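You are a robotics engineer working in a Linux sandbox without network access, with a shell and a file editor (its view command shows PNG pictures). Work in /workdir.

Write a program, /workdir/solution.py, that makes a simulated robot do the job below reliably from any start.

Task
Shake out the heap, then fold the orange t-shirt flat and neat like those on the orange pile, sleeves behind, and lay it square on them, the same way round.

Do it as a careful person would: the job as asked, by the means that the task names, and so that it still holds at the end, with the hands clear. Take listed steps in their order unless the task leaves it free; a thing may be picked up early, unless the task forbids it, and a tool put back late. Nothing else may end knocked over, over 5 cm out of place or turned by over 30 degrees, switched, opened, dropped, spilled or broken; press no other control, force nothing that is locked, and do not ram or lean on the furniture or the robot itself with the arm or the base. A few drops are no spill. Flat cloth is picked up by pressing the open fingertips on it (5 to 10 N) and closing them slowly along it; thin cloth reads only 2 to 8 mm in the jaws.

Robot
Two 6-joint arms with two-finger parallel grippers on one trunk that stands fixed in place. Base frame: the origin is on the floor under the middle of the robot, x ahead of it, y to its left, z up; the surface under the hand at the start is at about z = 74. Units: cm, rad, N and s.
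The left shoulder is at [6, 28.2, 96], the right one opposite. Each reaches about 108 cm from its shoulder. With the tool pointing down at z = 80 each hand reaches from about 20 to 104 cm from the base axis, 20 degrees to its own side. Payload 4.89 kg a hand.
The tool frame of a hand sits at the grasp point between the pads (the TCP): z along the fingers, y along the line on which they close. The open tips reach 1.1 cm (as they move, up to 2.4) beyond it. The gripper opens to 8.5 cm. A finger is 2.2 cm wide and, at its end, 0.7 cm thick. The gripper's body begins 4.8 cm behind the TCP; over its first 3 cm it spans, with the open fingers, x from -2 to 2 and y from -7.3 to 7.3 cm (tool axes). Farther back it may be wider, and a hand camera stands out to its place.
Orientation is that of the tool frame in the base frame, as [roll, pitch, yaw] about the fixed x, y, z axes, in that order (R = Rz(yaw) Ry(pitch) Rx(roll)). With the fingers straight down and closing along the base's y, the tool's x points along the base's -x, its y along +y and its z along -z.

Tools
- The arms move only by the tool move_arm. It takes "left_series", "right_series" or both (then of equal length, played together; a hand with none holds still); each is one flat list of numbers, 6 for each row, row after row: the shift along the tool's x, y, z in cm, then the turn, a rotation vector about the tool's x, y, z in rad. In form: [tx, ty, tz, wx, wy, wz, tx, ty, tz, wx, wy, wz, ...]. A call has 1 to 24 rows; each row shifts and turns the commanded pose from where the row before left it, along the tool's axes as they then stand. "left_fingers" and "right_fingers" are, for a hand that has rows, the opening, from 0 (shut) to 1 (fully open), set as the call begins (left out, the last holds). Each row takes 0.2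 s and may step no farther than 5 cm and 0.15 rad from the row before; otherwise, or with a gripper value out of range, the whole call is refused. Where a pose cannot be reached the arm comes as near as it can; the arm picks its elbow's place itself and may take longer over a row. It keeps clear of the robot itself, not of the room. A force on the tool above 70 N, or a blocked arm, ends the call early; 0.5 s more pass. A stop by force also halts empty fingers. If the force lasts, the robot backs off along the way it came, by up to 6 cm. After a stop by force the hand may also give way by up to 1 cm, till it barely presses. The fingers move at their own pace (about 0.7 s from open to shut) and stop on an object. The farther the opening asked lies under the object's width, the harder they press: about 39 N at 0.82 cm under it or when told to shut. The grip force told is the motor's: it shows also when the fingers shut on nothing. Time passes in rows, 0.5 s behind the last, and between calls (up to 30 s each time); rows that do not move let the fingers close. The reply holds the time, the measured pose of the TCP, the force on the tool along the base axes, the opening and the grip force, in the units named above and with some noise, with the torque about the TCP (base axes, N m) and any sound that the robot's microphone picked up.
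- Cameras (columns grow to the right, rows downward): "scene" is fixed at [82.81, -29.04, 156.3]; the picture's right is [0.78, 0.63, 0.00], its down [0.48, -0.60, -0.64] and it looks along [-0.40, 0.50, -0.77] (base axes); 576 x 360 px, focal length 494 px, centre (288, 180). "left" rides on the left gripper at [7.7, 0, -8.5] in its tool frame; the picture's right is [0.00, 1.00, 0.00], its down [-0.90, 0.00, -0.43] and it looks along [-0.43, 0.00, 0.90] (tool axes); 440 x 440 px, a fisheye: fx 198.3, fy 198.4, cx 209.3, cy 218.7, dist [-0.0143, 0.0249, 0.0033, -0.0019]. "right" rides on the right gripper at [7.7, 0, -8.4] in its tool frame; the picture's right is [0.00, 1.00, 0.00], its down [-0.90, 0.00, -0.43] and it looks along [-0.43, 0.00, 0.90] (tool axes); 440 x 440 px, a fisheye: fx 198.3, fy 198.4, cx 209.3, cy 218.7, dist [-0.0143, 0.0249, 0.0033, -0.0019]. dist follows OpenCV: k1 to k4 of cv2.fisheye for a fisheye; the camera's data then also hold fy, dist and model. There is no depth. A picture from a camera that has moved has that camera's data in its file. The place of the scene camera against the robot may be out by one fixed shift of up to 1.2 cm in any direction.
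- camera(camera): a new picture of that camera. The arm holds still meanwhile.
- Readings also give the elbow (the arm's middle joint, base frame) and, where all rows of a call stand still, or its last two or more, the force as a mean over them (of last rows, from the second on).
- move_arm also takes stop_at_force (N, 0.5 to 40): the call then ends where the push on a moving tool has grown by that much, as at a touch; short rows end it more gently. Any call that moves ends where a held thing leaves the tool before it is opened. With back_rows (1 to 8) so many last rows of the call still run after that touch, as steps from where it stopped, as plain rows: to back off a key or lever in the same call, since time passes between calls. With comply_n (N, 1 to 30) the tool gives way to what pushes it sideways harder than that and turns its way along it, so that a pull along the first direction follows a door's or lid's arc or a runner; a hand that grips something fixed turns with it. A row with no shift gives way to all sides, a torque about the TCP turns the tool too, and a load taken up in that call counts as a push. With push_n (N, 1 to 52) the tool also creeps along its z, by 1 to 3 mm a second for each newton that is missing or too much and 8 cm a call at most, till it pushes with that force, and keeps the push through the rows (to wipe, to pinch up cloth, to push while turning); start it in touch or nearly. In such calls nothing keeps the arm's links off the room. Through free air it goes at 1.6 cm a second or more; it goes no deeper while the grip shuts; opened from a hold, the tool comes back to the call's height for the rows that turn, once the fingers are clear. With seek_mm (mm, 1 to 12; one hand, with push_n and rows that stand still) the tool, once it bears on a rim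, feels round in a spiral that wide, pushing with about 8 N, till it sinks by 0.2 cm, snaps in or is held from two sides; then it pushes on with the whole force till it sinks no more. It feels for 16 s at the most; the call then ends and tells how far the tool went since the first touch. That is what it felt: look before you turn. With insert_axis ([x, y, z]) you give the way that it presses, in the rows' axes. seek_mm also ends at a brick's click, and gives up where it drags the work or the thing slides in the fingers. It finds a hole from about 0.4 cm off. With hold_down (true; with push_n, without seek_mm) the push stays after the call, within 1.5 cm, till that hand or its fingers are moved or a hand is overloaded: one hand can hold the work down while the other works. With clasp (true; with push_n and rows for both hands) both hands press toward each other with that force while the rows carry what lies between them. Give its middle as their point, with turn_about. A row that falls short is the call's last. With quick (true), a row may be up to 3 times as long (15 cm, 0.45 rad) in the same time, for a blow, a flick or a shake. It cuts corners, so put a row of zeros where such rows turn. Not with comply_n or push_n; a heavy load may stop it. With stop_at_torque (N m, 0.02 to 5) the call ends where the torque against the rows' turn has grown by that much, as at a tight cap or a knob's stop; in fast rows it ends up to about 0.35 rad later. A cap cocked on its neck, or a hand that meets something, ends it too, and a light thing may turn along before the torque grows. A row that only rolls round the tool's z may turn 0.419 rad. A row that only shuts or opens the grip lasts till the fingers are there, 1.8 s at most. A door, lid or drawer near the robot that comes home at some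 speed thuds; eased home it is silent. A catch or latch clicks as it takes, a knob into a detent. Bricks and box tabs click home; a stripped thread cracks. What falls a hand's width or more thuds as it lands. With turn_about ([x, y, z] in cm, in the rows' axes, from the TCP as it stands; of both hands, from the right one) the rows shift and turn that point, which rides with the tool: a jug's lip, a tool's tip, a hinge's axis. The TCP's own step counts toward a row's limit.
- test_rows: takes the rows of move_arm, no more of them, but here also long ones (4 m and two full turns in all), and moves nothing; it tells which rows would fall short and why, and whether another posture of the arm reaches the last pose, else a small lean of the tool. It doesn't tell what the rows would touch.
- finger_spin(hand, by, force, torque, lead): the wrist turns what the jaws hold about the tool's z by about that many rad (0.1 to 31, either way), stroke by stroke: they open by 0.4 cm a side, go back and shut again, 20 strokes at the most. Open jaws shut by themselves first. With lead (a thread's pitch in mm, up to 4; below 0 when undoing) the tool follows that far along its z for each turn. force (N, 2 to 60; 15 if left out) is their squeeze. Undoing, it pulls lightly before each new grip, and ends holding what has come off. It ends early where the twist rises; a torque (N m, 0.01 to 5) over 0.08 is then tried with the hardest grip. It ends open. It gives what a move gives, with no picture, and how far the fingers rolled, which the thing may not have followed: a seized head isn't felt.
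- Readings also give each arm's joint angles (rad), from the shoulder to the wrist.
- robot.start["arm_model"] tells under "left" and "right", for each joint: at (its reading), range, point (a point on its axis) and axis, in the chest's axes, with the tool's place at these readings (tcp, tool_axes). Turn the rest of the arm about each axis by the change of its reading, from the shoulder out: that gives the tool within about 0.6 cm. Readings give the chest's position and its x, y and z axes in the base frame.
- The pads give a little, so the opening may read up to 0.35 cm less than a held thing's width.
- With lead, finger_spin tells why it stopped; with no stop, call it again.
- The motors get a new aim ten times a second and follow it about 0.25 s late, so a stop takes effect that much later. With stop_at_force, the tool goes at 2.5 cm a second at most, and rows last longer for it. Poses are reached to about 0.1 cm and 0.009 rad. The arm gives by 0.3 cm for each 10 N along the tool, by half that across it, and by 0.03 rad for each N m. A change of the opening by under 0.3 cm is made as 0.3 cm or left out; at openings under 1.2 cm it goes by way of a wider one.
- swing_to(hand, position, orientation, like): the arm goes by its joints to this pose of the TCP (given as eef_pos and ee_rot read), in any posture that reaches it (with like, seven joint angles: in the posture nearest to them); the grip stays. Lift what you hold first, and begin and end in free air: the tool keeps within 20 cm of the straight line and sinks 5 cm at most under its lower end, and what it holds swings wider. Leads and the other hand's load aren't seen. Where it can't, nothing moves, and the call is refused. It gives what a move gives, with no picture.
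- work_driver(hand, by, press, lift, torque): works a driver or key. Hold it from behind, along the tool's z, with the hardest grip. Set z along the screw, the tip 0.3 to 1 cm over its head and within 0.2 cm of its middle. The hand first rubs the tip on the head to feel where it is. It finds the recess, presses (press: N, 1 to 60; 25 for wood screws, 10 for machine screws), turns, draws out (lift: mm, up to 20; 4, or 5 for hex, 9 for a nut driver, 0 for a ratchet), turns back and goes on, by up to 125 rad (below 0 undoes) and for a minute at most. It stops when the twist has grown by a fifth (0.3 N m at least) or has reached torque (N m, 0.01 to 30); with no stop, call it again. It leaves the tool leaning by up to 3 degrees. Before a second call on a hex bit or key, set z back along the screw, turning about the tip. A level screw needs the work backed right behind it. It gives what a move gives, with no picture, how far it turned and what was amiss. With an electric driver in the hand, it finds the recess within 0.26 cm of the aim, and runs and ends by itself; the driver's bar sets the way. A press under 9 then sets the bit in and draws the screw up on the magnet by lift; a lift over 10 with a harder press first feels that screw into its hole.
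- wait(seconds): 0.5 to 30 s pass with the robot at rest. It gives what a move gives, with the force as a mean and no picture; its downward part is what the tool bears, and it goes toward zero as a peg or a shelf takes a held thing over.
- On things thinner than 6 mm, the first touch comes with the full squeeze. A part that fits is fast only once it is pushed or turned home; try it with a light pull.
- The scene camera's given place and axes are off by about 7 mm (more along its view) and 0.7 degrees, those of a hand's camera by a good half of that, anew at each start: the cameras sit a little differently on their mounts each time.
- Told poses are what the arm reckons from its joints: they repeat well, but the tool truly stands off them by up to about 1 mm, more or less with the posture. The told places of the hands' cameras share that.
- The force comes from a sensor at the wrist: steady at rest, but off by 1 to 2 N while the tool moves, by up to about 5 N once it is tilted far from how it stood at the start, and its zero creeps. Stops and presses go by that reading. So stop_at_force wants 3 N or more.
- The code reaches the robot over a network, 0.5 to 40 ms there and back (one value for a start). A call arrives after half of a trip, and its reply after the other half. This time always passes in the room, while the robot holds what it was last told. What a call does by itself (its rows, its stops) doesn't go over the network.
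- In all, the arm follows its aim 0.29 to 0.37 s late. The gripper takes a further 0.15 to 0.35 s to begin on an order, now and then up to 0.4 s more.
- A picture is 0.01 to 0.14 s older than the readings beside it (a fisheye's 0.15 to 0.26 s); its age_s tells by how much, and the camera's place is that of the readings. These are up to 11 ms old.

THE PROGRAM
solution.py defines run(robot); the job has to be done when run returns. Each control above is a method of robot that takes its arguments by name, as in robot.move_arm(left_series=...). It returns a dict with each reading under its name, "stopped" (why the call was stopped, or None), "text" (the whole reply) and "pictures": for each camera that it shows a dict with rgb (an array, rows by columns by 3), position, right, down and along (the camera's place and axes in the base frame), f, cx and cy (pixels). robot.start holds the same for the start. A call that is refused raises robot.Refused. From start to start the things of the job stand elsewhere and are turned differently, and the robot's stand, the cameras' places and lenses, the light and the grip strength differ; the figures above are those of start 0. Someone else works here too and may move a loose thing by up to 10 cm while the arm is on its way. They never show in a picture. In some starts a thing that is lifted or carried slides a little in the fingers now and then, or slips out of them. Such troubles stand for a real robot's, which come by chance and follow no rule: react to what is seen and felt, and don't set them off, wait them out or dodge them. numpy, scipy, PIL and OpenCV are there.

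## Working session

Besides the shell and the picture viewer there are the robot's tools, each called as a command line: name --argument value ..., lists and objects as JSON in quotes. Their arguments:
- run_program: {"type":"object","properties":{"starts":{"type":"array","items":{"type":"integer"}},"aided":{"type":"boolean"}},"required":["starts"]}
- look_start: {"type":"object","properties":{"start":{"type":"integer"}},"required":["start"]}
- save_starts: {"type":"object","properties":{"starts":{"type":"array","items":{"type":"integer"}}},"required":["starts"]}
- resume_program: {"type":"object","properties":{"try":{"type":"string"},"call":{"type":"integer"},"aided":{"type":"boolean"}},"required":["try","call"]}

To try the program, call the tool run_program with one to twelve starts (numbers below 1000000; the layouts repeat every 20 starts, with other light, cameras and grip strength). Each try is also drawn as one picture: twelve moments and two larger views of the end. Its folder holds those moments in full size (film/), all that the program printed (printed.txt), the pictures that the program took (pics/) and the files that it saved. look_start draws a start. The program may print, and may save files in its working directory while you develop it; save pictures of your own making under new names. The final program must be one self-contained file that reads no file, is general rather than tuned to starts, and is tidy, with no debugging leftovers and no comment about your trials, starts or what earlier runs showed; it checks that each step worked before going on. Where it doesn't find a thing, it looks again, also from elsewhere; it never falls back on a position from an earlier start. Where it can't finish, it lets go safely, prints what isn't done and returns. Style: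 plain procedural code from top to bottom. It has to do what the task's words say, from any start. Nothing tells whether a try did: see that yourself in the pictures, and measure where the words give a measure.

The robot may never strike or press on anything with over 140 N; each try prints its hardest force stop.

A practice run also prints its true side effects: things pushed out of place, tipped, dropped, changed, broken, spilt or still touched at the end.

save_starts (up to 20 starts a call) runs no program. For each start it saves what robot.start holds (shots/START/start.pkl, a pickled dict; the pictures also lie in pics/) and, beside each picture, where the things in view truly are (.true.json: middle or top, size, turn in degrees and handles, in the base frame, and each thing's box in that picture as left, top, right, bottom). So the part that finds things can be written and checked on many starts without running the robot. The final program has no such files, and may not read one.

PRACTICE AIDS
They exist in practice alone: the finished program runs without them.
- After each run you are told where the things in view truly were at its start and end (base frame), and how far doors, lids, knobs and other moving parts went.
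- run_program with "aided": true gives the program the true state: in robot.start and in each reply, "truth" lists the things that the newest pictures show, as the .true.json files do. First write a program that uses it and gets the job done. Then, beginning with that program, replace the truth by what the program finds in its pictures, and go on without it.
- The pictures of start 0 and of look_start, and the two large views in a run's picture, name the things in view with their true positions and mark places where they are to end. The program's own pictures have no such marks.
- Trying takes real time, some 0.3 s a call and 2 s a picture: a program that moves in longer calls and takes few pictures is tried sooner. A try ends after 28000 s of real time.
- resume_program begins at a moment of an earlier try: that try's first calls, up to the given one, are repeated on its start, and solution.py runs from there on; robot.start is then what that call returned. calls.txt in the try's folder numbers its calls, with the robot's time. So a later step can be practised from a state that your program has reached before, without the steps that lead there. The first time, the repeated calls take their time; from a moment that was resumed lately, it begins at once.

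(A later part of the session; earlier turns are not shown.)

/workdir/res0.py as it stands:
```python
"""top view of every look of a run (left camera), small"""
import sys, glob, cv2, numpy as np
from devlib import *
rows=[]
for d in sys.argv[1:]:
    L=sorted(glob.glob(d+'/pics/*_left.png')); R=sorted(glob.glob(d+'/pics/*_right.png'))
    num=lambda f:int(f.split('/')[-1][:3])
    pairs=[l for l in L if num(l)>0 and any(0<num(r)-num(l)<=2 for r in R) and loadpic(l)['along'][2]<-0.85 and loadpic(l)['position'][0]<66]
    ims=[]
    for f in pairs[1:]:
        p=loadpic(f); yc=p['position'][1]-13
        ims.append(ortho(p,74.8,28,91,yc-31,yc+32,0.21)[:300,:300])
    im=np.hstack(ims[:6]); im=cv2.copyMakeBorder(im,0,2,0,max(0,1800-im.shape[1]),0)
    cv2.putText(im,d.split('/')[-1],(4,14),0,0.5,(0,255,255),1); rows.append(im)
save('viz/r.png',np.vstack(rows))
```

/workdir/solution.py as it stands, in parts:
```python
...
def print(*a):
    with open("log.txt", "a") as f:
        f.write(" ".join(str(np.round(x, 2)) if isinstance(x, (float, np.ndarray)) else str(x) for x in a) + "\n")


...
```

```bash
cd /workdir && python3 res.py runs/022_start{0,3,4,13,16,12} && cat runs/022_start0/log.txt | cut -c1-220 && ls runs/022_start0 && cat kin.py devlib.py
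```

```text
variant (22, 25, 38, 48, 0.5)
pile [88.39 42.79] work [55.  8.]
LOOK area 281 []
  look t=3.9 l [64.47, 20.99, 117.97] F[0.4, -0.2, -0.7] gap 8.51 r [64.47, -15.02, 117.97] F[-0.5, 0.4, 0.7] gap 8.51
       [[48.8, 1.3, 74.4], [54.5, 1.8, 74.3], [58.2, -7.8, 74.3], [50.5, 8.6, 74.3]] neck [63.2, 0.1, 74.4] open 0.19 top 86.4
GRIPS [46.    7.75] [63.   -6.25]
  down t=7.8 l [46.82, 7.64, 76.98] F[0.0, -0.4, 3.0] gap 4.29 r [62.36, -6.02, 76.87] F[-0.4, -0.3, 1.8] gap 4.25
  shut t=13.5 l [46.85, 7.64, 77.07] F[-0.9, -0.5, 6.6] gap 0.48 r [62.33, -6.02, 76.9] F[-1.7, -1.5, 6.8] gap 0.44
  lifted t=16.8 l [49.19, 17.78, 126.43] F[0.1, -0.8, -0.3] gap 0.41 r [49.03, -1.92, 126.49] F[-0.7, -1.0, -0.2] gap 0.44
       [[48.7, 21.0, 101.6], [52.5, 7.6, 100.4], [46.9, -2.8, 123.6], [48.1, 15.1, 119.3]] neck [52.4, 9.2, 106.4] open 0.16 top 126.6
  half 10.3 pull 0.8
  half 12.0 pull 0.5
  half 13.7 pull 0.5
  half 15.4 pull 0.7
  half 17.1 pull 1.0
  half 18.8 pull 1.2
  half 20.5 pull 5.3
  shaken t=26.6 l [49.28, 28.76, 126.44] F[0.2, -2.5, -0.1] gap 0.37 r [48.95, -12.99, 126.5] F[-1.2, 2.2, 0.0] gap 0.44
       [[49.2, 24.2, 100.8], [51.0, -4.1, 100.5], [48.3, -13.2, 120.5], [48.8, 22.8, 119.9]] neck [51.3, 9.3, 110.7] open 0.12 top 126.2
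LOOK area 896 [0.49, 1.94, 2.61]
  look t=37.1 l [63.71, 20.79, 115.8] F[0.5, 0.6, -0.3] gap 8.51 r [63.46, -4.98, 115.94] F[-1.2, 0.2, 0.3] gap 8.51
       [[51.3, 25.7, 74.4], [51.2, -4.2, 74.8], [70.9, -13.1, 74.8], [70.9, 23.4, 76.1]] neck [61.3, 10.1, 74.4] open 0.6 top 77.1
  print 46.5
HEM [50.75 10.38] [ 1.   -0.02] True 14.2
  down t=40.7 l [53.29, 24.67, 76.72] F[0.0, -0.4, 2.9] gap 4.22 r [52.66, -3.87, 76.71] F[-0.9, 0.3, 0.8] gap 4.25
  shut t=46.4 l [53.34, 24.67, 76.87] F[-0.8, -0.1, 5.2] gap 0.48 r [52.69, -3.84, 76.81] F[-0.1, 1.1, 6.6] gap 0.37
  lifted t=49.5 l [60.88, 23.26, 126.43] F[-0.4, -1.4, 0.1] gap 0.48 r [60.95, -7.23, 126.42] F[-0.9, 0.9, -0.2] gap 0.37
       [[61.0, 23.7, 123.4], [61.1, -7.0, 124.4], [61.0, -8.6, 91.8], [62.0, 23.8, 92.5]] neck [61.6, 8.6, 84.8] open 0.14 top 126.8
  half 14.7 pull 1.1
  half 15.6 pull 3.7
  shaken t=53.9 l [60.81, 24.53, 126.38] F[-0.6, -3.0, 0.0] gap 0.48 r [60.95, -8.52, 126.31] F[-1.0, 2.3, -0.6] gap 0.37
       [[60.9, 25.0, 123.4], [61.1, -8.3, 124.3], [57.1, -8.9, 91.9], [57.8, 23.9, 92.1]] neck [57.8, 8.2, 85.0] open 0.13 top 126.8
LOOK area 1376 [0.32, 2.6, 3.14]
  look t=63.5 l [63.54, 20.98, 115.66] F[-0.2, -0.1, -0.1] gap 8.51 r [63.62, -5.07, 115.64] F[-0.5, 0.2, 0.4] gap 8.51
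       [[32.7, 24.7, 74.2], [32.2, -7.6, 74.2], [62.2, -9.7, 74.3], [61.6, 22.8, 74.3]] neck [73.4, 7.9, 74.4] open 0.91 top 77.4
  print 66.06
HEM [32.5   8.38] [ 1.   -0.05] True 0.28
  fit hem [ 3.217e+01  8.220e+00 -2.000e-02  1.595e+01] neck shift [0.19 0.21] misfit 0.18
  down t=69.0 l [33.52, 16.99, 76.58] F[0.2, -0.5, 1.9] gap 4.22 r [70.77, 17.34, 76.63] F[-1.0, 0.2, 5.1] gap 4.25
  shut t=74.7 l [33.55, 16.95, 76.74] F[0.3, -1.2, 5.8] gap 0.41 r [70.78, 17.35, 76.82] F[-0.7, -1.4, 5.2] gap 0.41
  lifted t=78.8 l [59.89, 27.72, 116.29] F[-0.7, -1.6, -0.3] gap 0.41 r [60.23, -11.52, 116.45] F[-0.5, 0.9, 0.2] gap 0.37
       [[62.2, 28.1, 109.3], [56.0, 28.8, 92.9], [57.7, -2.1, 83.1], [62.0, -5.0, 103.2]] neck [61.4, -12.2, 106.7] open 0.15 top 116.9
  half 18.9 pull 1.0
  half 19.6 pull 3.3
  shaken t=83.3 l [59.94, 28.75, 116.32] F[-0.4, -3.7, -0.2] gap 0.41 r [60.28, -12.6, 116.45] F[-1.2, 3.2, 0.1] gap 0.37
       [[63.0, 27.9, 109.1], [62.5, 29.8, 92.9], [62.0, -1.0, 83.8], [61.6, -4.7, 103.1]] neck [61.2, -12.7, 106.5] open 0.17 top 116.9
  side1 t=94.3 l [62.52, 21.18, 111.7] F[-0.4, 0.1, 0.2] gap 8.51 r [62.69, -5.04, 111.78] F[-1.0, -0.1, 0.3] gap 8.47
       [[47.0, 28.8, 75.0], [60.9, 30.0, 74.4], [69.2, -0.9, 74.3], [53.1, -4.8, 75.1]] neck [47.8, -12.7, 74.4] open 0.7 top 76.8
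  fold fit [38.92 29.27 -0.  ] misfit 0.13 neck [0.97 8.7 ] misfit 0.20
  width 16.0 17.8 hem [ 1.8 22.1] tip [30.62 30.98] sleeve [30.23 29.45]
  down t=97.8 l [61.01, 27.47, 76.7] F[-0.8, 0.1, 6.5] gap 3.66 r [68.28, -1.15, 76.66] F[-0.2, 0.6, 6.6] gap 3.63
  shut t=103.5 l [60.99, 27.51, 76.82] F[-1.1, 0.5, 6.4] gap 0.30 r [68.25, -1.09, 76.78] F[-1.4, 0.3, 5.9] gap 0.37
  over t=106.7 l [50.61, 27.47, 78.24] F[0.4, -1.2, 0.0] gap 0.22 r [45.7, -1.02, 79.19] F[0.4, 2.9, -0.4] gap 0.33
       [[47.6, 29.1, 74.8], [52.2, 29.8, 76.5], [46.7, -0.9, 77.4], [53.3, -4.7, 74.9]] neck [47.9, -12.4, 74.4] open 0.51 top 78.8
  side2 t=112.5 l [57.38, 21.07, 109.78] F[-0.5, -0.3, -0.3] gap 8.47 r [57.38, -5.08, 109.75] F[-0.9, 0.9, 0.8] gap 8.47
       [[47.6, 29.1, 74.8], [51.9, 29.7, 76.7], [45.8, -1.0, 75.3], [53.3, -4.7, 74.8]] neck [47.9, -12.4, 74.4] open 0.51 top 78.5
  strip (43.48467254638672, 18.447038650512695) hem -21.17 -8.85 7.7 top 21.74 chest [-9.18  9.18]
  down t=117.1 l [54.31, 26.41, 76.87] F[-1.6, 0.1, 6.8] gap 3.66 r [41.4, 26.91, 76.89] F[-0.7, 1.6, 3.5] gap 3.63
  shut t=122.8 l [54.37, 26.42, 77.04] F[-0.5, -0.7, 6.5] gap 0.55 r [41.41, 26.89, 77.01] F[0.7, 2.1, 5.6] gap 0.41
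  over t=127.3 l [53.99, -7.81, 79.78] F[0.7, 0.8, 1.1] gap 0.33 r [41.12, -7.46, 79.93] F[-0.9, 2.6, -0.4] gap 0.33
       [[46.5, -4.9, 80.3], [53.2, -4.8, 79.0], [45.6, 0.5, 75.1], [53.1, -3.2, 74.7]] neck [47.6, -10.7, 74.4] open 0.25 top 80.5
  packet [47.88  7.94] [ 0.01 -1.  ] length 20.2 width 18.0 misfit 0.27 out 0.2
  packet t=134.3 l [57.45, 11.07, 105.88] F[0.0, -0.1, 0.1] gap 8.51 r [57.59, -14.94, 105.73] F[-0.7, 0.0, 0.8] gap 8.51
       [[47.3, -10.9, 76.6], [52.0, -11.6, 77.2], [45.6, 0.5, 75.1], [53.1, -3.1, 74.8]] neck [47.6, -10.7, 74.4] open 0.25 top 79.9
PILE [85.38 42.38] [ 1. -0.] 21.5 18.0 3.4
  down t=146.9 l [47.86, 8.24, 77.98] F[-1.6, 1.6, 5.0] gap 6.55 r [78.1, -11.99, 95.69] F[-0.7, 0.7, 0.2] gap 8.51
  under t=148.6 l [47.94, 4.26, 78.04] F[-0.2, 1.5, 5.0] gap 6.55 r [78.09, -11.98, 95.68] F[-0.7, 0.5, 0.2] gap 8.51
       [[47.1, -11.5, 76.6], [51.9, -12.3, 77.0], [45.6, -0.1, 75.1], [53.0, -3.7, 74.8]] neck [47.5, -11.1, 74.4] open 0.24 top 80.0
  gripped t=151.7 l [47.91, 4.18, 78.2] F[0.2, -1.4, 0.5] gap 0.59 r [78.09, -11.98, 95.68] F[-0.8, 0.4, 0.4] gap 8.51
       [[46.8, -13.1, 76.4], [51.6, -13.4, 77.1], [45.6, -1.1, 75.1], [52.9, -4.9, 74.8]] neck [47.3, -12.2, 74.3] open 0.24 top 79.9
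  grip 5.63
  hanging t=154.7 l [47.88, -5.61, 104.21] F[0.3, -0.3, -0.8] gap 0.55 r [78.09, -11.98, 95.68] F[-1.3, 0.9, 0.3] gap 8.51
       [[46.2, -7.5, 83.7], [52.0, -7.3, 84.0], [45.7, -5.8, 97.4], [53.1, -3.5, 93.1]] neck [48.1, -5.0, 84.3] open 0.1 top 105.3
  over t=161.5 l [95.52, 42.43, 101.52] F[0.1, -1.2, -0.9] gap 0.55 r [80.08, 8.01, 87.66] F[-0.4, 1.4, 0.3] gap 8.51
       [[95.8, 43.1, 81.0], [91.2, 39.9, 80.0], [96.9, 44.6, 95.1], [97.5, 38.2, 90.3]] neck [99.4, 42.8, 82.3] open 0.1 top 102.6
  half t=163.7 l [87.86, 42.49, 90.31] F[1.0, -1.4, -0.3] gap 0.55 r [80.06, 8.02, 87.63] F[-0.8, 1.3, -0.3] gap 8.51
       [[98.8, 44.9, 74.8], [91.6, 40.0, 78.3], [91.9, 44.5, 84.8], [95.2, 38.0, 81.7]] neck [101.3, 42.6, 75.9] open 0.16 top 91.4
  drawn t=165.6 l [78.07, 42.51, 82.39] F[1.2, -1.9, -0.2] gap 0.55 r [80.06, 8.02, 87.63] F[-0.4, 1.3, -0.2] gap 8.51
       [[97.3, 44.9, 78.4], [91.0, 39.8, 78.3], [84.0, 44.5, 79.6], [88.5, 37.6, 81.3]] neck [97.0, 42.0, 80.9] open 0.22 top 84.1
  laid t=166.5 l [78.72, 42.49, 82.08] F[0.0, -1.7, -0.1] gap 0.55 r [80.06, 8.02, 87.64] F[-0.8, 1.3, 0.0] gap 8.51
       [[97.4, 44.9, 78.3], [91.0, 39.8, 78.3], [84.4, 44.5, 79.5], [88.7, 37.6, 81.3]] neck [97.2, 41.9, 80.3] open 0.22 top 83.9
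DONE [85.25 41.89] [ 1.   -0.04] 21.83 18.09 7.8
  end t=177.0 l [79.88, 49.86, 104.84] F[0.6, -0.6, -0.5] gap 8.51 r [80.04, 8.06, 87.66] F[-1.1, 0.6, -1.2] gap 8.51
       [[97.4, 44.9, 78.3], [91.0, 39.8, 78.3], [84.3, 44.5, 79.6], [88.7, 37.6, 81.3]] neck [97.2, 41.9, 80.4] open 0.24 top 83.1
calls.txt
film
film.png
log.txt
pics
printed.txt
solution.py
import numpy as np, pickle
from scipy.spatial.transform import Rotation as Rot
from scipy.optimize import least_squares
from base import down
M=pickle.load(open('shots/0/start.pkl','rb'))['arm_model']
IDX=[0,1,3,4,5,6]
def fk(hand,q,points=False):
    m=M[hand]; R=np.eye(3); t=np.zeros(3); pts=[]
    for j,i in enumerate(IDX):
        a=np.array(m['axis'][i]); a/=np.linalg.norm(a); p=np.array(m['point'][i])
        pts.append(R@p+t+[0,0,96])
        Q=Rot.from_rotvec(a*(q[j]-m['at'][i])).as_matrix()
        t=t+R@(p-Q@p); R=R@Q
    out=(R@np.array(m['tcp'])+t+[0,0,96], R@np.array(m['tool_axes']).T)
    return out+(pts,) if points else out
def ik(hand,p,R,q0=None):
    m=M[hand]
    if q0 is None: q0=np.array(m['at'])[IDX]
    lo=np.array(m['range'])[IDX,0]; hi=np.array(m['range'])[IDX,1]; hi[2]=min(hi[2],2.74)
    def f(q):
        a,A=fk(hand,q); return np.r_[a-p,20*Rot.from_matrix(A.T@R).as_rotvec()]
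    r=least_squares(f,np.clip(q0,lo+1e-3,hi-1e-3),bounds=(lo,hi))
    return r.x,np.linalg.norm(r.fun)
import numpy as np, cv2, pickle, json
def project(pic, P):
    P=np.asarray(P,float)-np.asarray(pic['position'])
    x=P@np.asarray(pic['right']); y=P@np.asarray(pic['down']); z=P@np.asarray(pic['along'])
    if 'dist' in pic:
        r=np.hypot(x,y)+1e-9; t=np.arctan2(r,z); k=pic['dist']; t2=t*t
        d=t*(1+t2*(k[0]+t2*(k[1]+t2*(k[2]+t2*k[3]))))
        d=np.where(t<1.4,d,10)
        return np.stack([pic['cx']+pic['f']*d*x/r, pic['cy']+pic['fy']*d*y/r],-1)
    z=np.maximum(z,1e-3)
    return np.stack([pic['cx']+pic['f']*x/z, pic['cy']+pic['f']*y/z],-1)
def ortho(pic,z=74,x0=10,x1=115,y0=-75,y1=75,res=0.2):
    xs=np.arange(x1,x0,-res); ys=np.arange(y1,y0,-res)
    X,Y=np.meshgrid(xs,ys,indexing='ij')
    uv=project(pic,np.stack([X,Y,np.full_like(X,z)],-1)).astype(np.float32)
    return cv2.remap(pic['rgb'],uv[...,0],uv[...,1],cv2.INTER_CUBIC)
def grid(img,x0=10,x1=115,y0=-75,y1=75,res=0.2,step=10):
    img=img.copy()
    for x in range(int(np.ceil(x0/step))*step,int(x1)+1,step):
        r=int((x1-x)/res); cv2.line(img,(0,r),(12,r),(255,255,0),1); cv2.putText(img,str(x),(14,r+4),0,0.4,(255,255,0),1)
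        for y in range(int(np.ceil(y0/step))*step,int(y1)+1,step):
            c=int((y1-y)/res); cv2.circle(img,(c,r),1,(0,255,255),-1)
    for y in range(int(np.ceil(y0/step))*step,int(y1)+1,step):
        c=int((y1-y)/res); cv2.putText(img,str(y),(c-10,12),0,0.4,(255,255,0),1)
    return img
def save(n,img): cv2.imwrite(n,np.ascontiguousarray(img[:,:,::-1]) if img.ndim==3 else img)
def loadpic(path):
    d=json.load(open(path[:-4]+'.json')); d={k:(np.array(v) if isinstance(v,list) else v) for k,v in d.items()}
    d['rgb']=cv2.imread(path)[:,:,::-1].copy(); return d
```

View /workdir/viz/r.png

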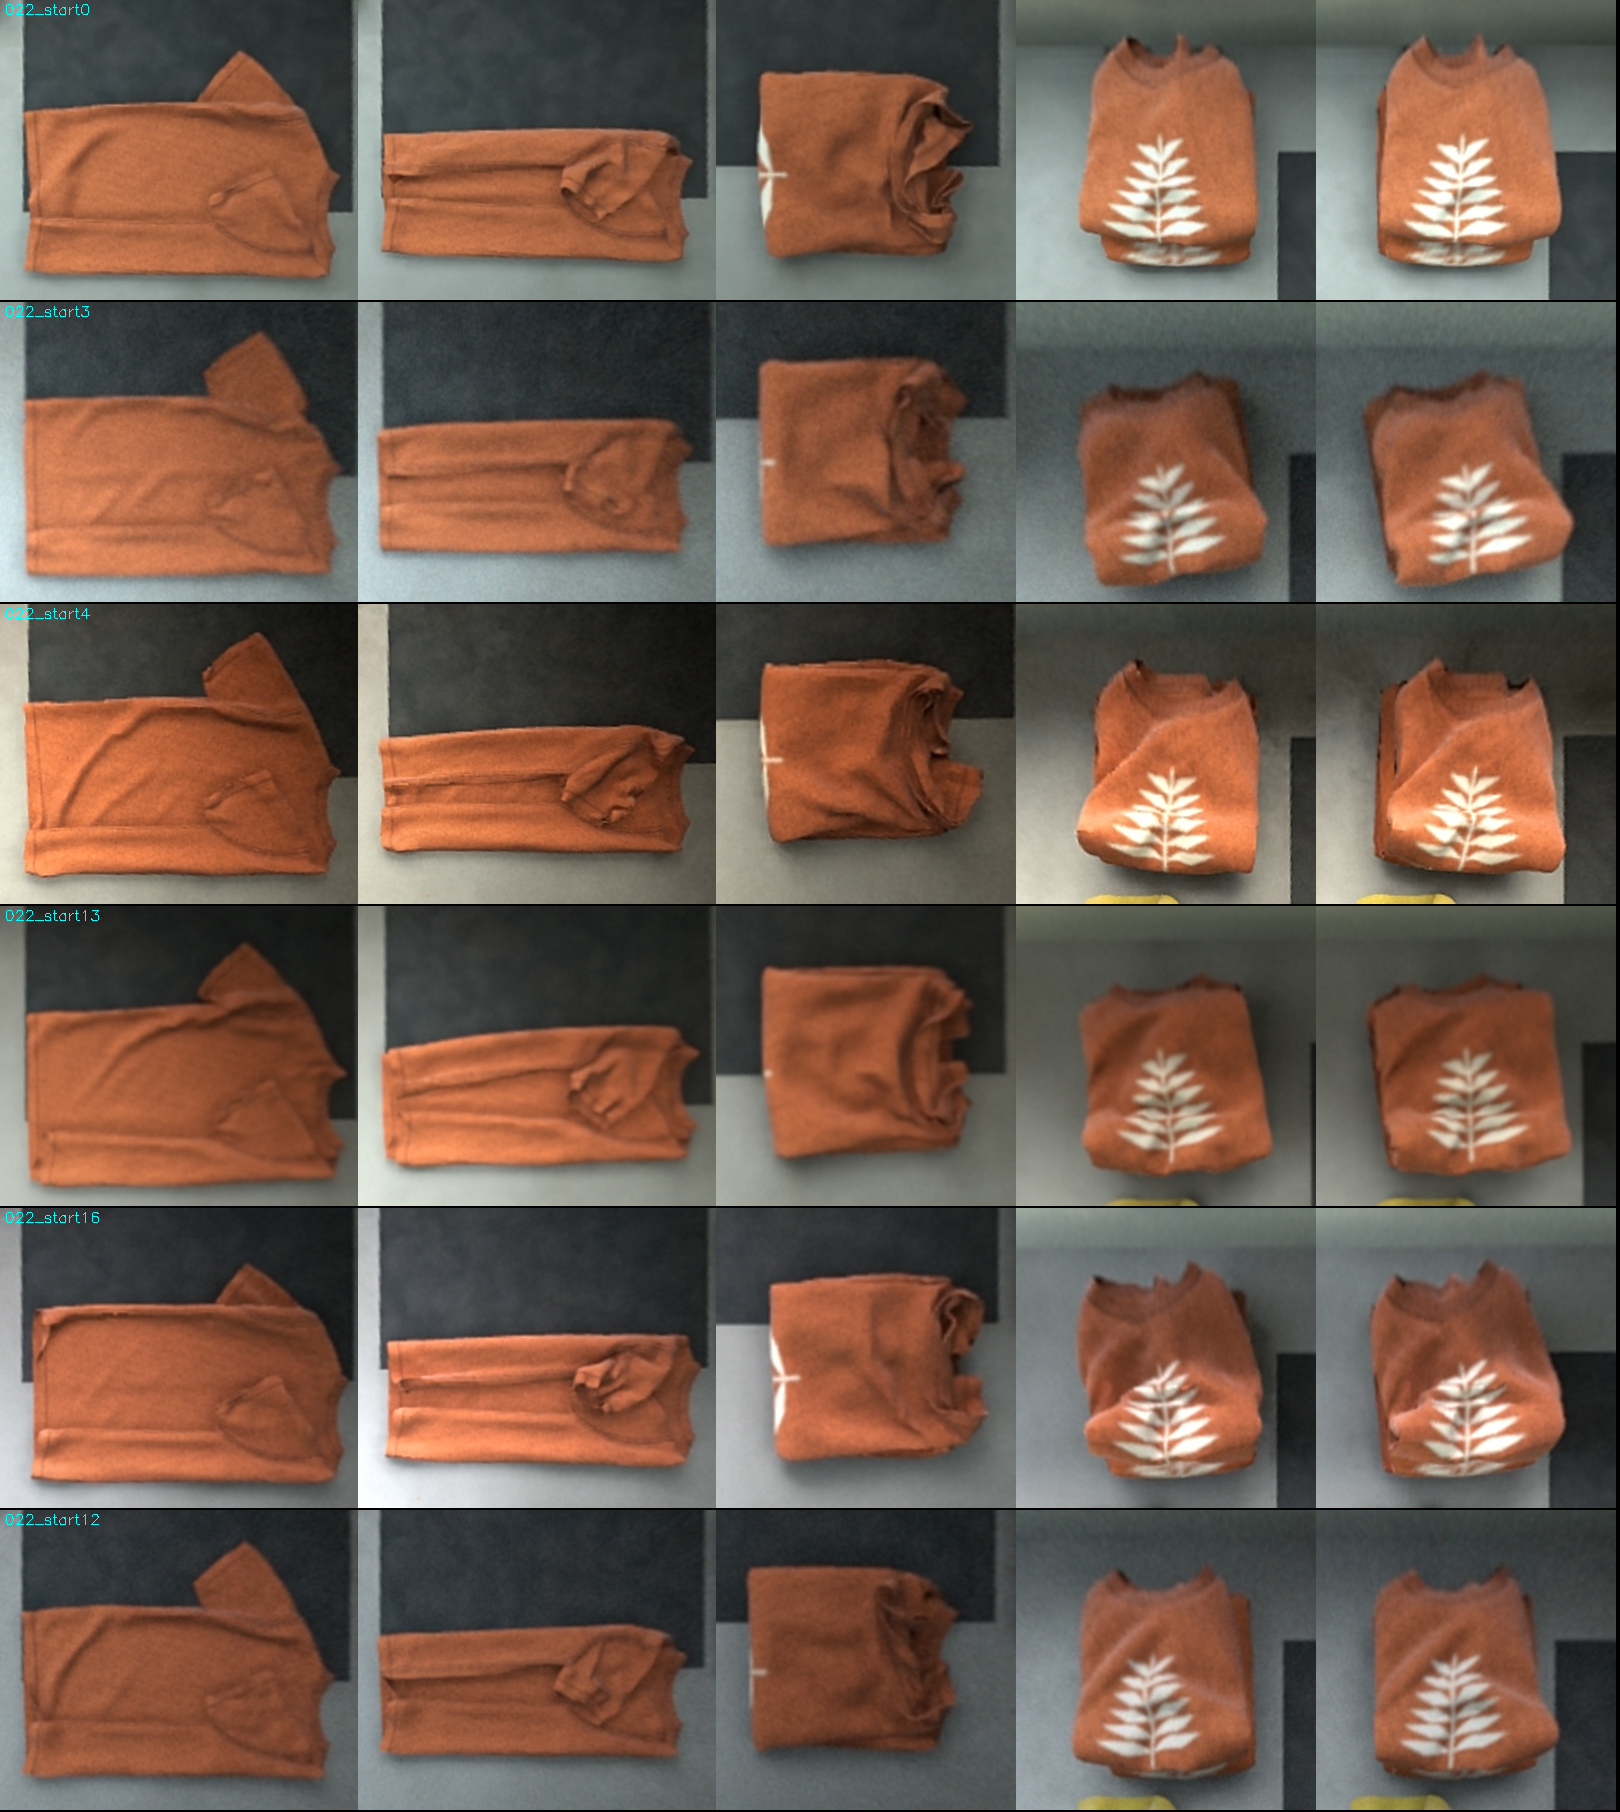

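```bash
cd /workdir && python3 res0.py runs/022_start{7,1,2,12,9,10} && grep -h "MISSED\|SETBACK\|GRIPS\|LOOK\|HEM" runs/022_start5/log.txt | cut -c1-700; for s in 7 1 2 12 9 10; do echo == $s; grep -h "SETBACK\|GRIPS\|LOOK\|HEM" runs/022_start$s/log.txt | cut -c1-160 | tr '\n' ';'; done
```

```text
LOOK area 289 []
GRIPS [ 50.75 -20.25] [58.25 -0.75]
LOOK area 1024 [1.72, 2.24, 3.18]
GRIPS [44.   3.5] [68.25 25.25]
LOOK area 1226 [0.99, 1.79, 2.09]
HEM [64.5  19.25] [-0.02 -1.  ] False 3.14
MISSED left [77.5 17.1 88.4] [76.82 16.82 89.56] time: 63.8 | left_eef_pos: [76.82, 16.82, 89.56] | left_ee_rot: [3.136, -0.283, 3.14] | left_wrist_force: [-0.1, 0.3, -0.4] | left_torque: [-0.04, 0.0, 0.01] | left_finger_gap: 4.22 | left_grasp_force: 0.0 | left_joint angles: [0.15, 0.869, 0.0, 0.902, 1.491, 1.534, 0.143] | left_elbow: [37.99, 36.4, 123.4] | left hand out of reach, approached as far as the arm can: row 5 (row 5: the arm would meet the other arm; short by 1.7 cm and 0.017 rad) | right_eef_pos: [51.64, 15.8, 89.55] | right_ee_rot: [3.14, 0.328, 3.134] | right_wrist_force: [0.0, -0.2, -0.2] | right_torque: [0.01, -0.06, 0.02] | right_finger_gap: 4.22 | right_grasp_force: 0.1 | r
MISSED right [50.9 17.2 88.5] [51.64 15.8  89.55] time: 63.8 | left_eef_pos: [76.82, 16.82, 89.56] | left_ee_rot: [3.136, -0.283, 3.14] | left_wrist_force: [-0.1, 0.3, -0.4] | left_torque: [-0.04, 0.0, 0.01] | left_finger_gap: 4.22 | left_grasp_force: 0.0 | left_joint angles: [0.15, 0.869, 0.0, 0.902, 1.491, 1.534, 0.143] | left_elbow: [37.99, 36.4, 123.4] | left hand out of reach, approached as far as the arm can: row 5 (row 5: the arm would meet the other arm; short by 1.7 cm and 0.017 rad) | right_eef_pos: [51.64, 15.8, 89.55] | right_ee_rot: [3.14, 0.328, 3.134] | right_wrist_force: [0.0, -0.2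, -0.2] | right_torque: [0.01, -0.06, 0.02] | right_finger_gap: 4.22 | right_grasp_force: 0.1 | 
SETBACK a move ended early (out of reach)
MISSED left [76.8 16.8 97.6] [76.85 16.83 93.58] time: 67.2 | left_eef_pos: [76.85, 16.83, 93.58] | left_ee_rot: [3.136, -0.281, 3.14] | left_wrist_force: [0.3, 1.0, -0.2] | left_torque: [-0.11, 0.06, 0.02] | left_finger_gap: 3.91 | left_grasp_force: 0.1 | left_joint angles: [0.15, 0.85, 0.0, 0.834, 1.405, 1.534, 0.143] | left_elbow: [37.49, 36.5, 124.0] | right_eef_pos: [51.66, 15.81, 89.74] | right_ee_rot: [3.14, 0.328, 3.134] | right_wrist_force: [0.4, -0.5, -0.6] | right_torque: [0.05, -0.02, 0.02] | right_finger_gap: 3.91 | right_grasp_force: 0.0 | right_joint angles: [0.796, 0.616, 0.0, 1.501, 2.351, 1.805, 0.775] | right_elbow: [22.71, -24.0, 130.72] | right hand out of reach, approac
MISSED right [51.6 15.8 97.6] [51.66 15.81 89.74] time: 67.2 | left_eef_pos: [76.85, 16.83, 93.58] | left_ee_rot: [3.136, -0.281, 3.14] | left_wrist_force: [0.3, 1.0, -0.2] | left_torque: [-0.11, 0.06, 0.02] | left_finger_gap: 3.91 | left_grasp_force: 0.1 | left_joint angles: [0.15, 0.85, 0.0, 0.834, 1.405, 1.534, 0.143] | left_elbow: [37.49, 36.5, 124.0] | right_eef_pos: [51.66, 15.81, 89.74] | right_ee_rot: [3.14, 0.328, 3.134] | right_wrist_force: [0.4, -0.5, -0.6] | right_torque: [0.05, -0.02, 0.02] | right_finger_gap: 3.91 | right_grasp_force: 0.0 | right_joint angles: [0.796, 0.616, 0.0, 1.501, 2.351, 1.805, 0.775] | right_elbow: [22.71, -24.0, 130.72] | right hand out of reach, approa
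== 7
LOOK area 284 [];GRIPS [54.75 10.5 ] [67.75 -6.75];SETBACK a move ended early (stopped in row 1 (right hand): the held thing left the tool; the commanded pose is now the measured one);LOOK area 554 [2.21, 2.9, 3.4];GRIPS [53.   35.75] [47.5 -0.5];SETBACK a move ended early (stopped in row 1 (left hand): the held thing left the tool; the commanded pose is now the measured one);LOOK area 473 [2.52, 3.26, 4.54];GRIPS [48.    9.75] [ 55.75 -23.25];LOOK area 1003 [2.66, 2.93, 2.96];GRIPS [48.  -1.5] [ 76.  -16.5];LOOK area 1285 [0.86, 2.27, 2.27];HEM [ 63.88 -10.25] [-0.1  1. ] False 3.15;== 1
LOOK area 298 [];GRIPS [51.   -2.25] [ 67.75 -16.75];LOOK area 901 [0.63, 1.72, 3.4];HEM [53.38  0.88] [ 1.   -0.02] True 14.23;SETBACK a move ended early (stopped in row 1 (left hand): the held thing left the tool; the commanded pose is now the measured one);LOOK area 397 [3.76];GRIPS [ 56.25 -28.75] [74.25  4.  ];LOOK area 858 [2.81, 4.74, 5.32];GRIPS [ 55.   -14.25] [58.5  19.25];LOOK area 1315 [0.96, 2.05, 2.15];HEM [ 68. -21.] [-0.3   0.96] False 2.58;== 2
LOOK area 281 [];GRIPS [58.75 -9.25] [46.  8.];SETBACK a move ended early (stopped in row 3 (left hand): the held thing left the tool; the commanded pose is now the measured one);LOOK area 400 [1.49, 3.2, 3.58];GRIPS [ 37.5 -32.5] [57.  -4.5];LOOK area 734 [2.09, 2.66, 3.62];GRIPS [52.    6.75] [ 76.25 -14.25];LOOK area 1332 [0.81, 1.81, 2.58];HEM [64.  26.5] [-0.1  -0.99] False 1.8;LOOK area 1254 [0.82, 1.52, 1.63];HEM [76.38  7.  ] [-1.    0.02] True 4.29;== 12
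LOOK area 282 [];GRIPS [69.  -0.5] [51.5  13.25];SETBACK a move ended early (stopped in row 1 (left hand): the held thing left the tool; the commanded pose is now the measured one);LOOK area 284 [3.09, 3.27, 3.86];GRIPS [50.75 17.  ] [ 50.75 -17.  ];LOOK area 867 [0.61, 1.8, 3.34];HEM [54.12 14.5 ] [ 1.   -0.01] True 14.22;LOOK area 1326 [0.41, 2.02, 2.18];HEM [36.62 13.  ] [1.   0.01] True 1.01;== 9
LOOK area 286 [];GRIPS [56.5  7.5] [74.   -6.25];LOOK area 888 [0.45, 1.91, 3.46];HEM [55.5 11. ] [ 1.   -0.03] True 14.57;LOOK area 1288 [0.25, 2.11, 2.18];HEM [37.88  6.88] [1.   0.04] True 1.59;LOOK area 1200 [0.52, 1.23, 1.6];HEM [37.75  8.88] [ 1.   -0.02] True 4.77;LOOK area 1146 [0.49, 0.75, 1.08];HEM [37.38  8.12] [ 1.   -0.01] True 6.71;== 10
LOOK area 291 [];GRIPS [50.75 10.5 ] [63.5  -7.25];LOOK area 874 [0.82, 3.48, 3.65];HEM [57.25  6.38] [1.   0.06] False 15.45;LOOK area 1296 [0.86, 1.8, 1.92];HEM [79.62  7.  ] [-1.    0.01] True 3.12;LOOK area 1332 [0.53, 1.88, 1.94];HEM [82.    7.75] [-0.99  0.11] True 2.19;LOOK area 1338 [1.03, 1.78, 1.97];HEM [79.5  8. ] [-1.   -0.02] True 3.06;
```

View /workdir/viz/r.png

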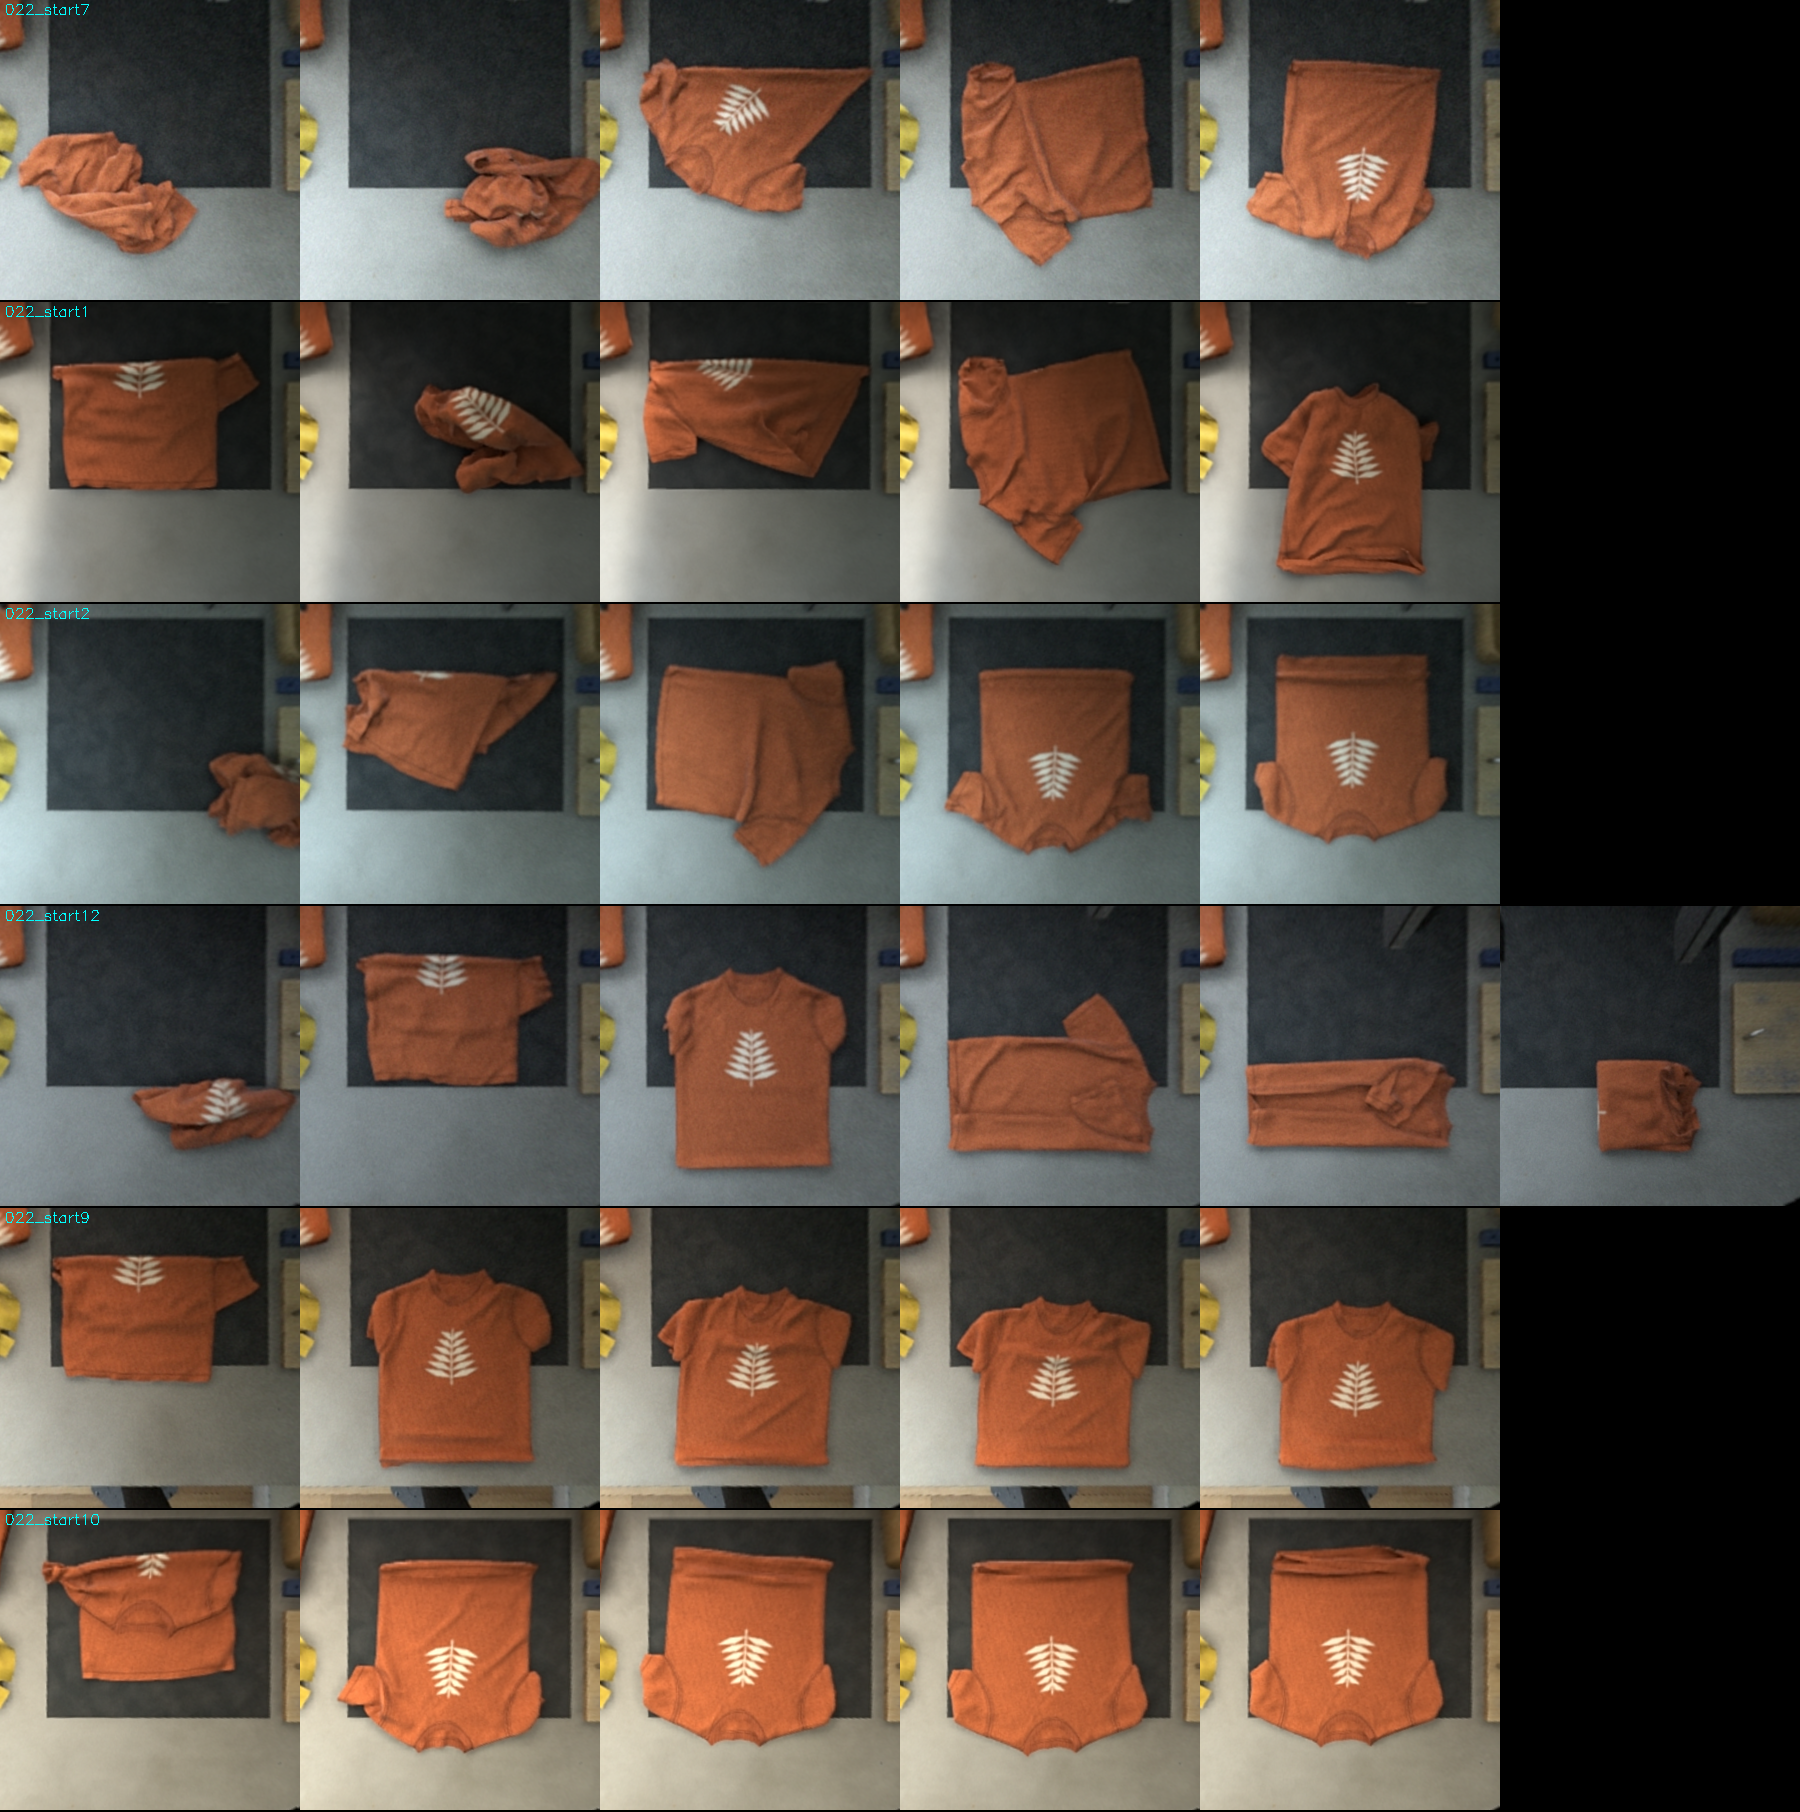

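```bash
cd /workdir && python3 - <<'E'
import json,glob,numpy as np
for s in range(20):
    T={}
    for f in glob.glob(f'shots/{s}/**/*.true.json',recursive=True):
        d=json.load(open(f)); L=d if isinstance(d,list) else d.get('things',d)
        for t in L: T[t['name']]=t
    if s==0: 
        for k,v in T.items(): print(k,{a:b for a,b in v.items() if a not in('name','box')})
    p=[v for k,v in T.items() if 'pile' in k]
    others={k:v.get('top',v.get('middle',v.get('pos'))) for k,v in T.items() if 'pile' not in k and 'shirt' not in k}
    print(s,[(v.get('top',v.get('middle')),v.get('turn',v.get('turn_deg'))) for v in p],list(others.values())[:2])
E
cat runs/022_start0/printed.txt | cut -c1-400; grep -n "" runs/022_start7/calls.txt | sed -n 8,22p | cut -c1-200
```

```text
orange t-shirt {'centre': [54.8, 1.5, 77.6], 'corners': [[45.6, 8.1, 74.3], [52.0, -7.9, 74.4], [63.6, -5.0, 76.8], [57.8, 10.9, 74.4]], 'top_z': 86.4, 'own_corners': [[48.8, 1.3, 74.4], [54.5, 1.8, 74.3], [58.2, -7.8, 74.3], [50.5, 8.6, 74.3]], 'lies_open': 0.19, 'neck': [63.2, 0.1, 74.4]}
clamp board {'centre': [58.5, -33.5, 76.9], 'size': [29.0, 23.0, 5.8], 'yaw': -90.0, 'tilt': 0, 'foot_top_z': [74.0, 79.8]}
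blue clamp bar {'centre': [74.7, -33.5, 74.7], 'size': [29.0, 3.2, 1.4], 'yaw': -90.0, 'tilt': 0, 'foot_top_z': [74.0, 75.4]}
black knob nut {'centre': [69.5, -52.7, 74.8], 'size': [3.2, 3.2, 1.7], 'yaw': 90.0, 'tilt': 0, 'foot_top_z': [74.0, 75.7]}
yellow napkin {'centre': [57.4, 45.8, 76.1], 'corners': [[45.5, 47.3, 74.1], [51.9, 38.4, 75.2], [69.8, 45.1, 74.1], [69.3, 56.1, 74.1]], 'top_z': 80.5, 'own_corners': [[53.3, 51.2, 74.0], [49.5, 39.9, 75.0], [55.0, 38.0, 74.1], [69.3, 56.1, 74.1]], 'lies_open': 0.26}
round blue block {'centre': [55.0, -53.5, 74.8], 'size': [5.4, 5.4, 1.6], 'yaw': 90.0, 'tilt': 0, 'foot_top_z': [74.0, 75.6]}
shallow wooden tray {'centre': [89.2, -34.4, 76.2], 'size': [28.0, 21.0, 4.5], 'yaw': -94.0, 'tilt': 0, 'foot_top_z': [74.0, 78.5]}
folded orange t-shirt {'centre': [85.9, 42.6, 77.1], 'size': [18.9, 22.9, 2.1], 'yaw': -90.0, 'tilt': 0, 'foot_top_z': [76.1, 78.2]}
0 [] [None, None]
1 [] [None, None]
2 [] [None, None]
3 [] [None, None]
4 [] [None, None]
5 [] [None, None]
6 [] [None, None]
7 [] [None, None]
8 [] [None, None]
9 [] [None, None]
10 [] [None, None]
11 [] [None, None]
12 [] [None, None]
13 [] [None, None]
14 [] [None, None]
15 [] [None, None]
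16 [] [None, None]
17 [] [None, None]
18 [] [None, None]
19 [] [None, None]
8:8 7.2 s move_arm
9:9 12.9 s move_arm
10:10 16.3 s move_arm
11:11 17.4 s move_arm
12:12 18.3 s move_arm
13:13 19.2 s move_arm
14:14 20.2 s move_arm
15:15 21.1 s move_arm
16:16 22.0 s move_arm
17:17 23.4 s move_arm
18:18 25.0 s move_arm
19:19 26.1 s move_arm
20:20 28.1 s move_arm
21:21 29.0 s move_arm
22:22 29.0 s camera
```

```bash
cd /workdir && python3 - <<'E'
import json,glob,numpy as np
for s in range(20):
    T={}
    for f in glob.glob(f'shots/{s}/**/*.true.json',recursive=True):
        d=json.load(open(f)); L=d if isinstance(d,list) else d.get('things',d)
        for t in L: T[t['name']]=t
    b=T.get('clamp board',{}).get('centre'); p=T.get('folded orange t-shirt'); n=T.get('yellow napkin',{}).get('centre')
    off=np.array(b[:2])-(58.5,-33.5) if b else np.zeros(2)
    print(s,'off',off.round(1),'pile room',(np.array(p['centre'][:2])-off).round(1) if p else None,p and p['yaw'],p and p['size'],'heap',(np.array(T['orange t-shirt']['centre'][:2])-off).round(0),'napkin',n and (np.array(n[:2])-off).round(0))
E
```

```text
0 off [0. 0.] pile room [85.9 42.6] -90.0 [18.9, 22.9, 2.1] heap [55.  2.] napkin [57. 46.]
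1 off [  5. -10.] pile room None None None heap [55.  2.] napkin [57. 46.]
2 off [0. 0.] pile room None None None heap [55.  2.] napkin [57. 46.]
3 off [5. 5.] pile room None None None heap [54.  0.] napkin [57. 46.]
4 off [ 5. -5.] pile room None None None heap [54.  0.] napkin [57. 46.]
5 off [  0. -10.] pile room [85.1 47.3] -83.0 [18.9, 22.9, 2.1] heap [54.  0.] napkin [57. 46.]
6 off [ 0. -5.] pile room [85.2 43.3] -90.0 [18.9, 22.9, 2.1] heap [55.  2.] napkin [57. 46.]
7 off [5. 0.] pile room [87.9 45.1] -88.0 [18.9, 22.9, 2.1] heap [54.  0.] napkin [57. 46.]
8 off [0. 5.] pile room [85.2 44.7] -86.0 [18.9, 22.9, 2.1] heap [55.  2.] napkin [57. 46.]
9 off [10.  0.] pile room [84.4 45.1] -83.0 [18.9, 22.9, 2.1] heap [55.  2.] napkin [57. 46.]
10 off [0. 0.] pile room None None None heap [54.  0.] napkin [57. 46.]
11 off [ 5. -5.] pile room [83.5 45.4] -89.0 [18.9, 22.9, 2.1] heap [54.  0.] napkin [57. 46.]
12 off [5. 5.] pile room [84.1 43.9] -89.0 [18.9, 22.9, 2.1] heap [55.  2.] napkin [57. 46.]
13 off [0. 0.] pile room None None None heap [54.  0.] napkin [57. 46.]
14 off [  5. -10.] pile room [84.6 46.8] -102.0 [18.9, 22.9, 2.1] heap [55.  2.] napkin [57. 46.]
15 off [0. 5.] pile room [85.  43.5] -88.0 [18.9, 22.9, 2.1] heap [54.  0.] napkin [57. 46.]
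16 off [5. 5.] pile room None None None heap [55.  2.] napkin [57. 46.]
17 off [0. 0.] pile room [85.4 45.4] -87.0 [18.9, 22.9, 2.1] heap [54.  0.] napkin [57. 46.]
18 off [0. 5.] pile room [82.7 44.6] -86.0 [18.9, 22.9, 2.1] heap [54.  0.] napkin [57. 46.]
19 off [0. 0.] pile room [84.4 46.7] -84.0 [18.9, 22.9, 2.1] heap [55.  2.] napkin [57. 46.]
```

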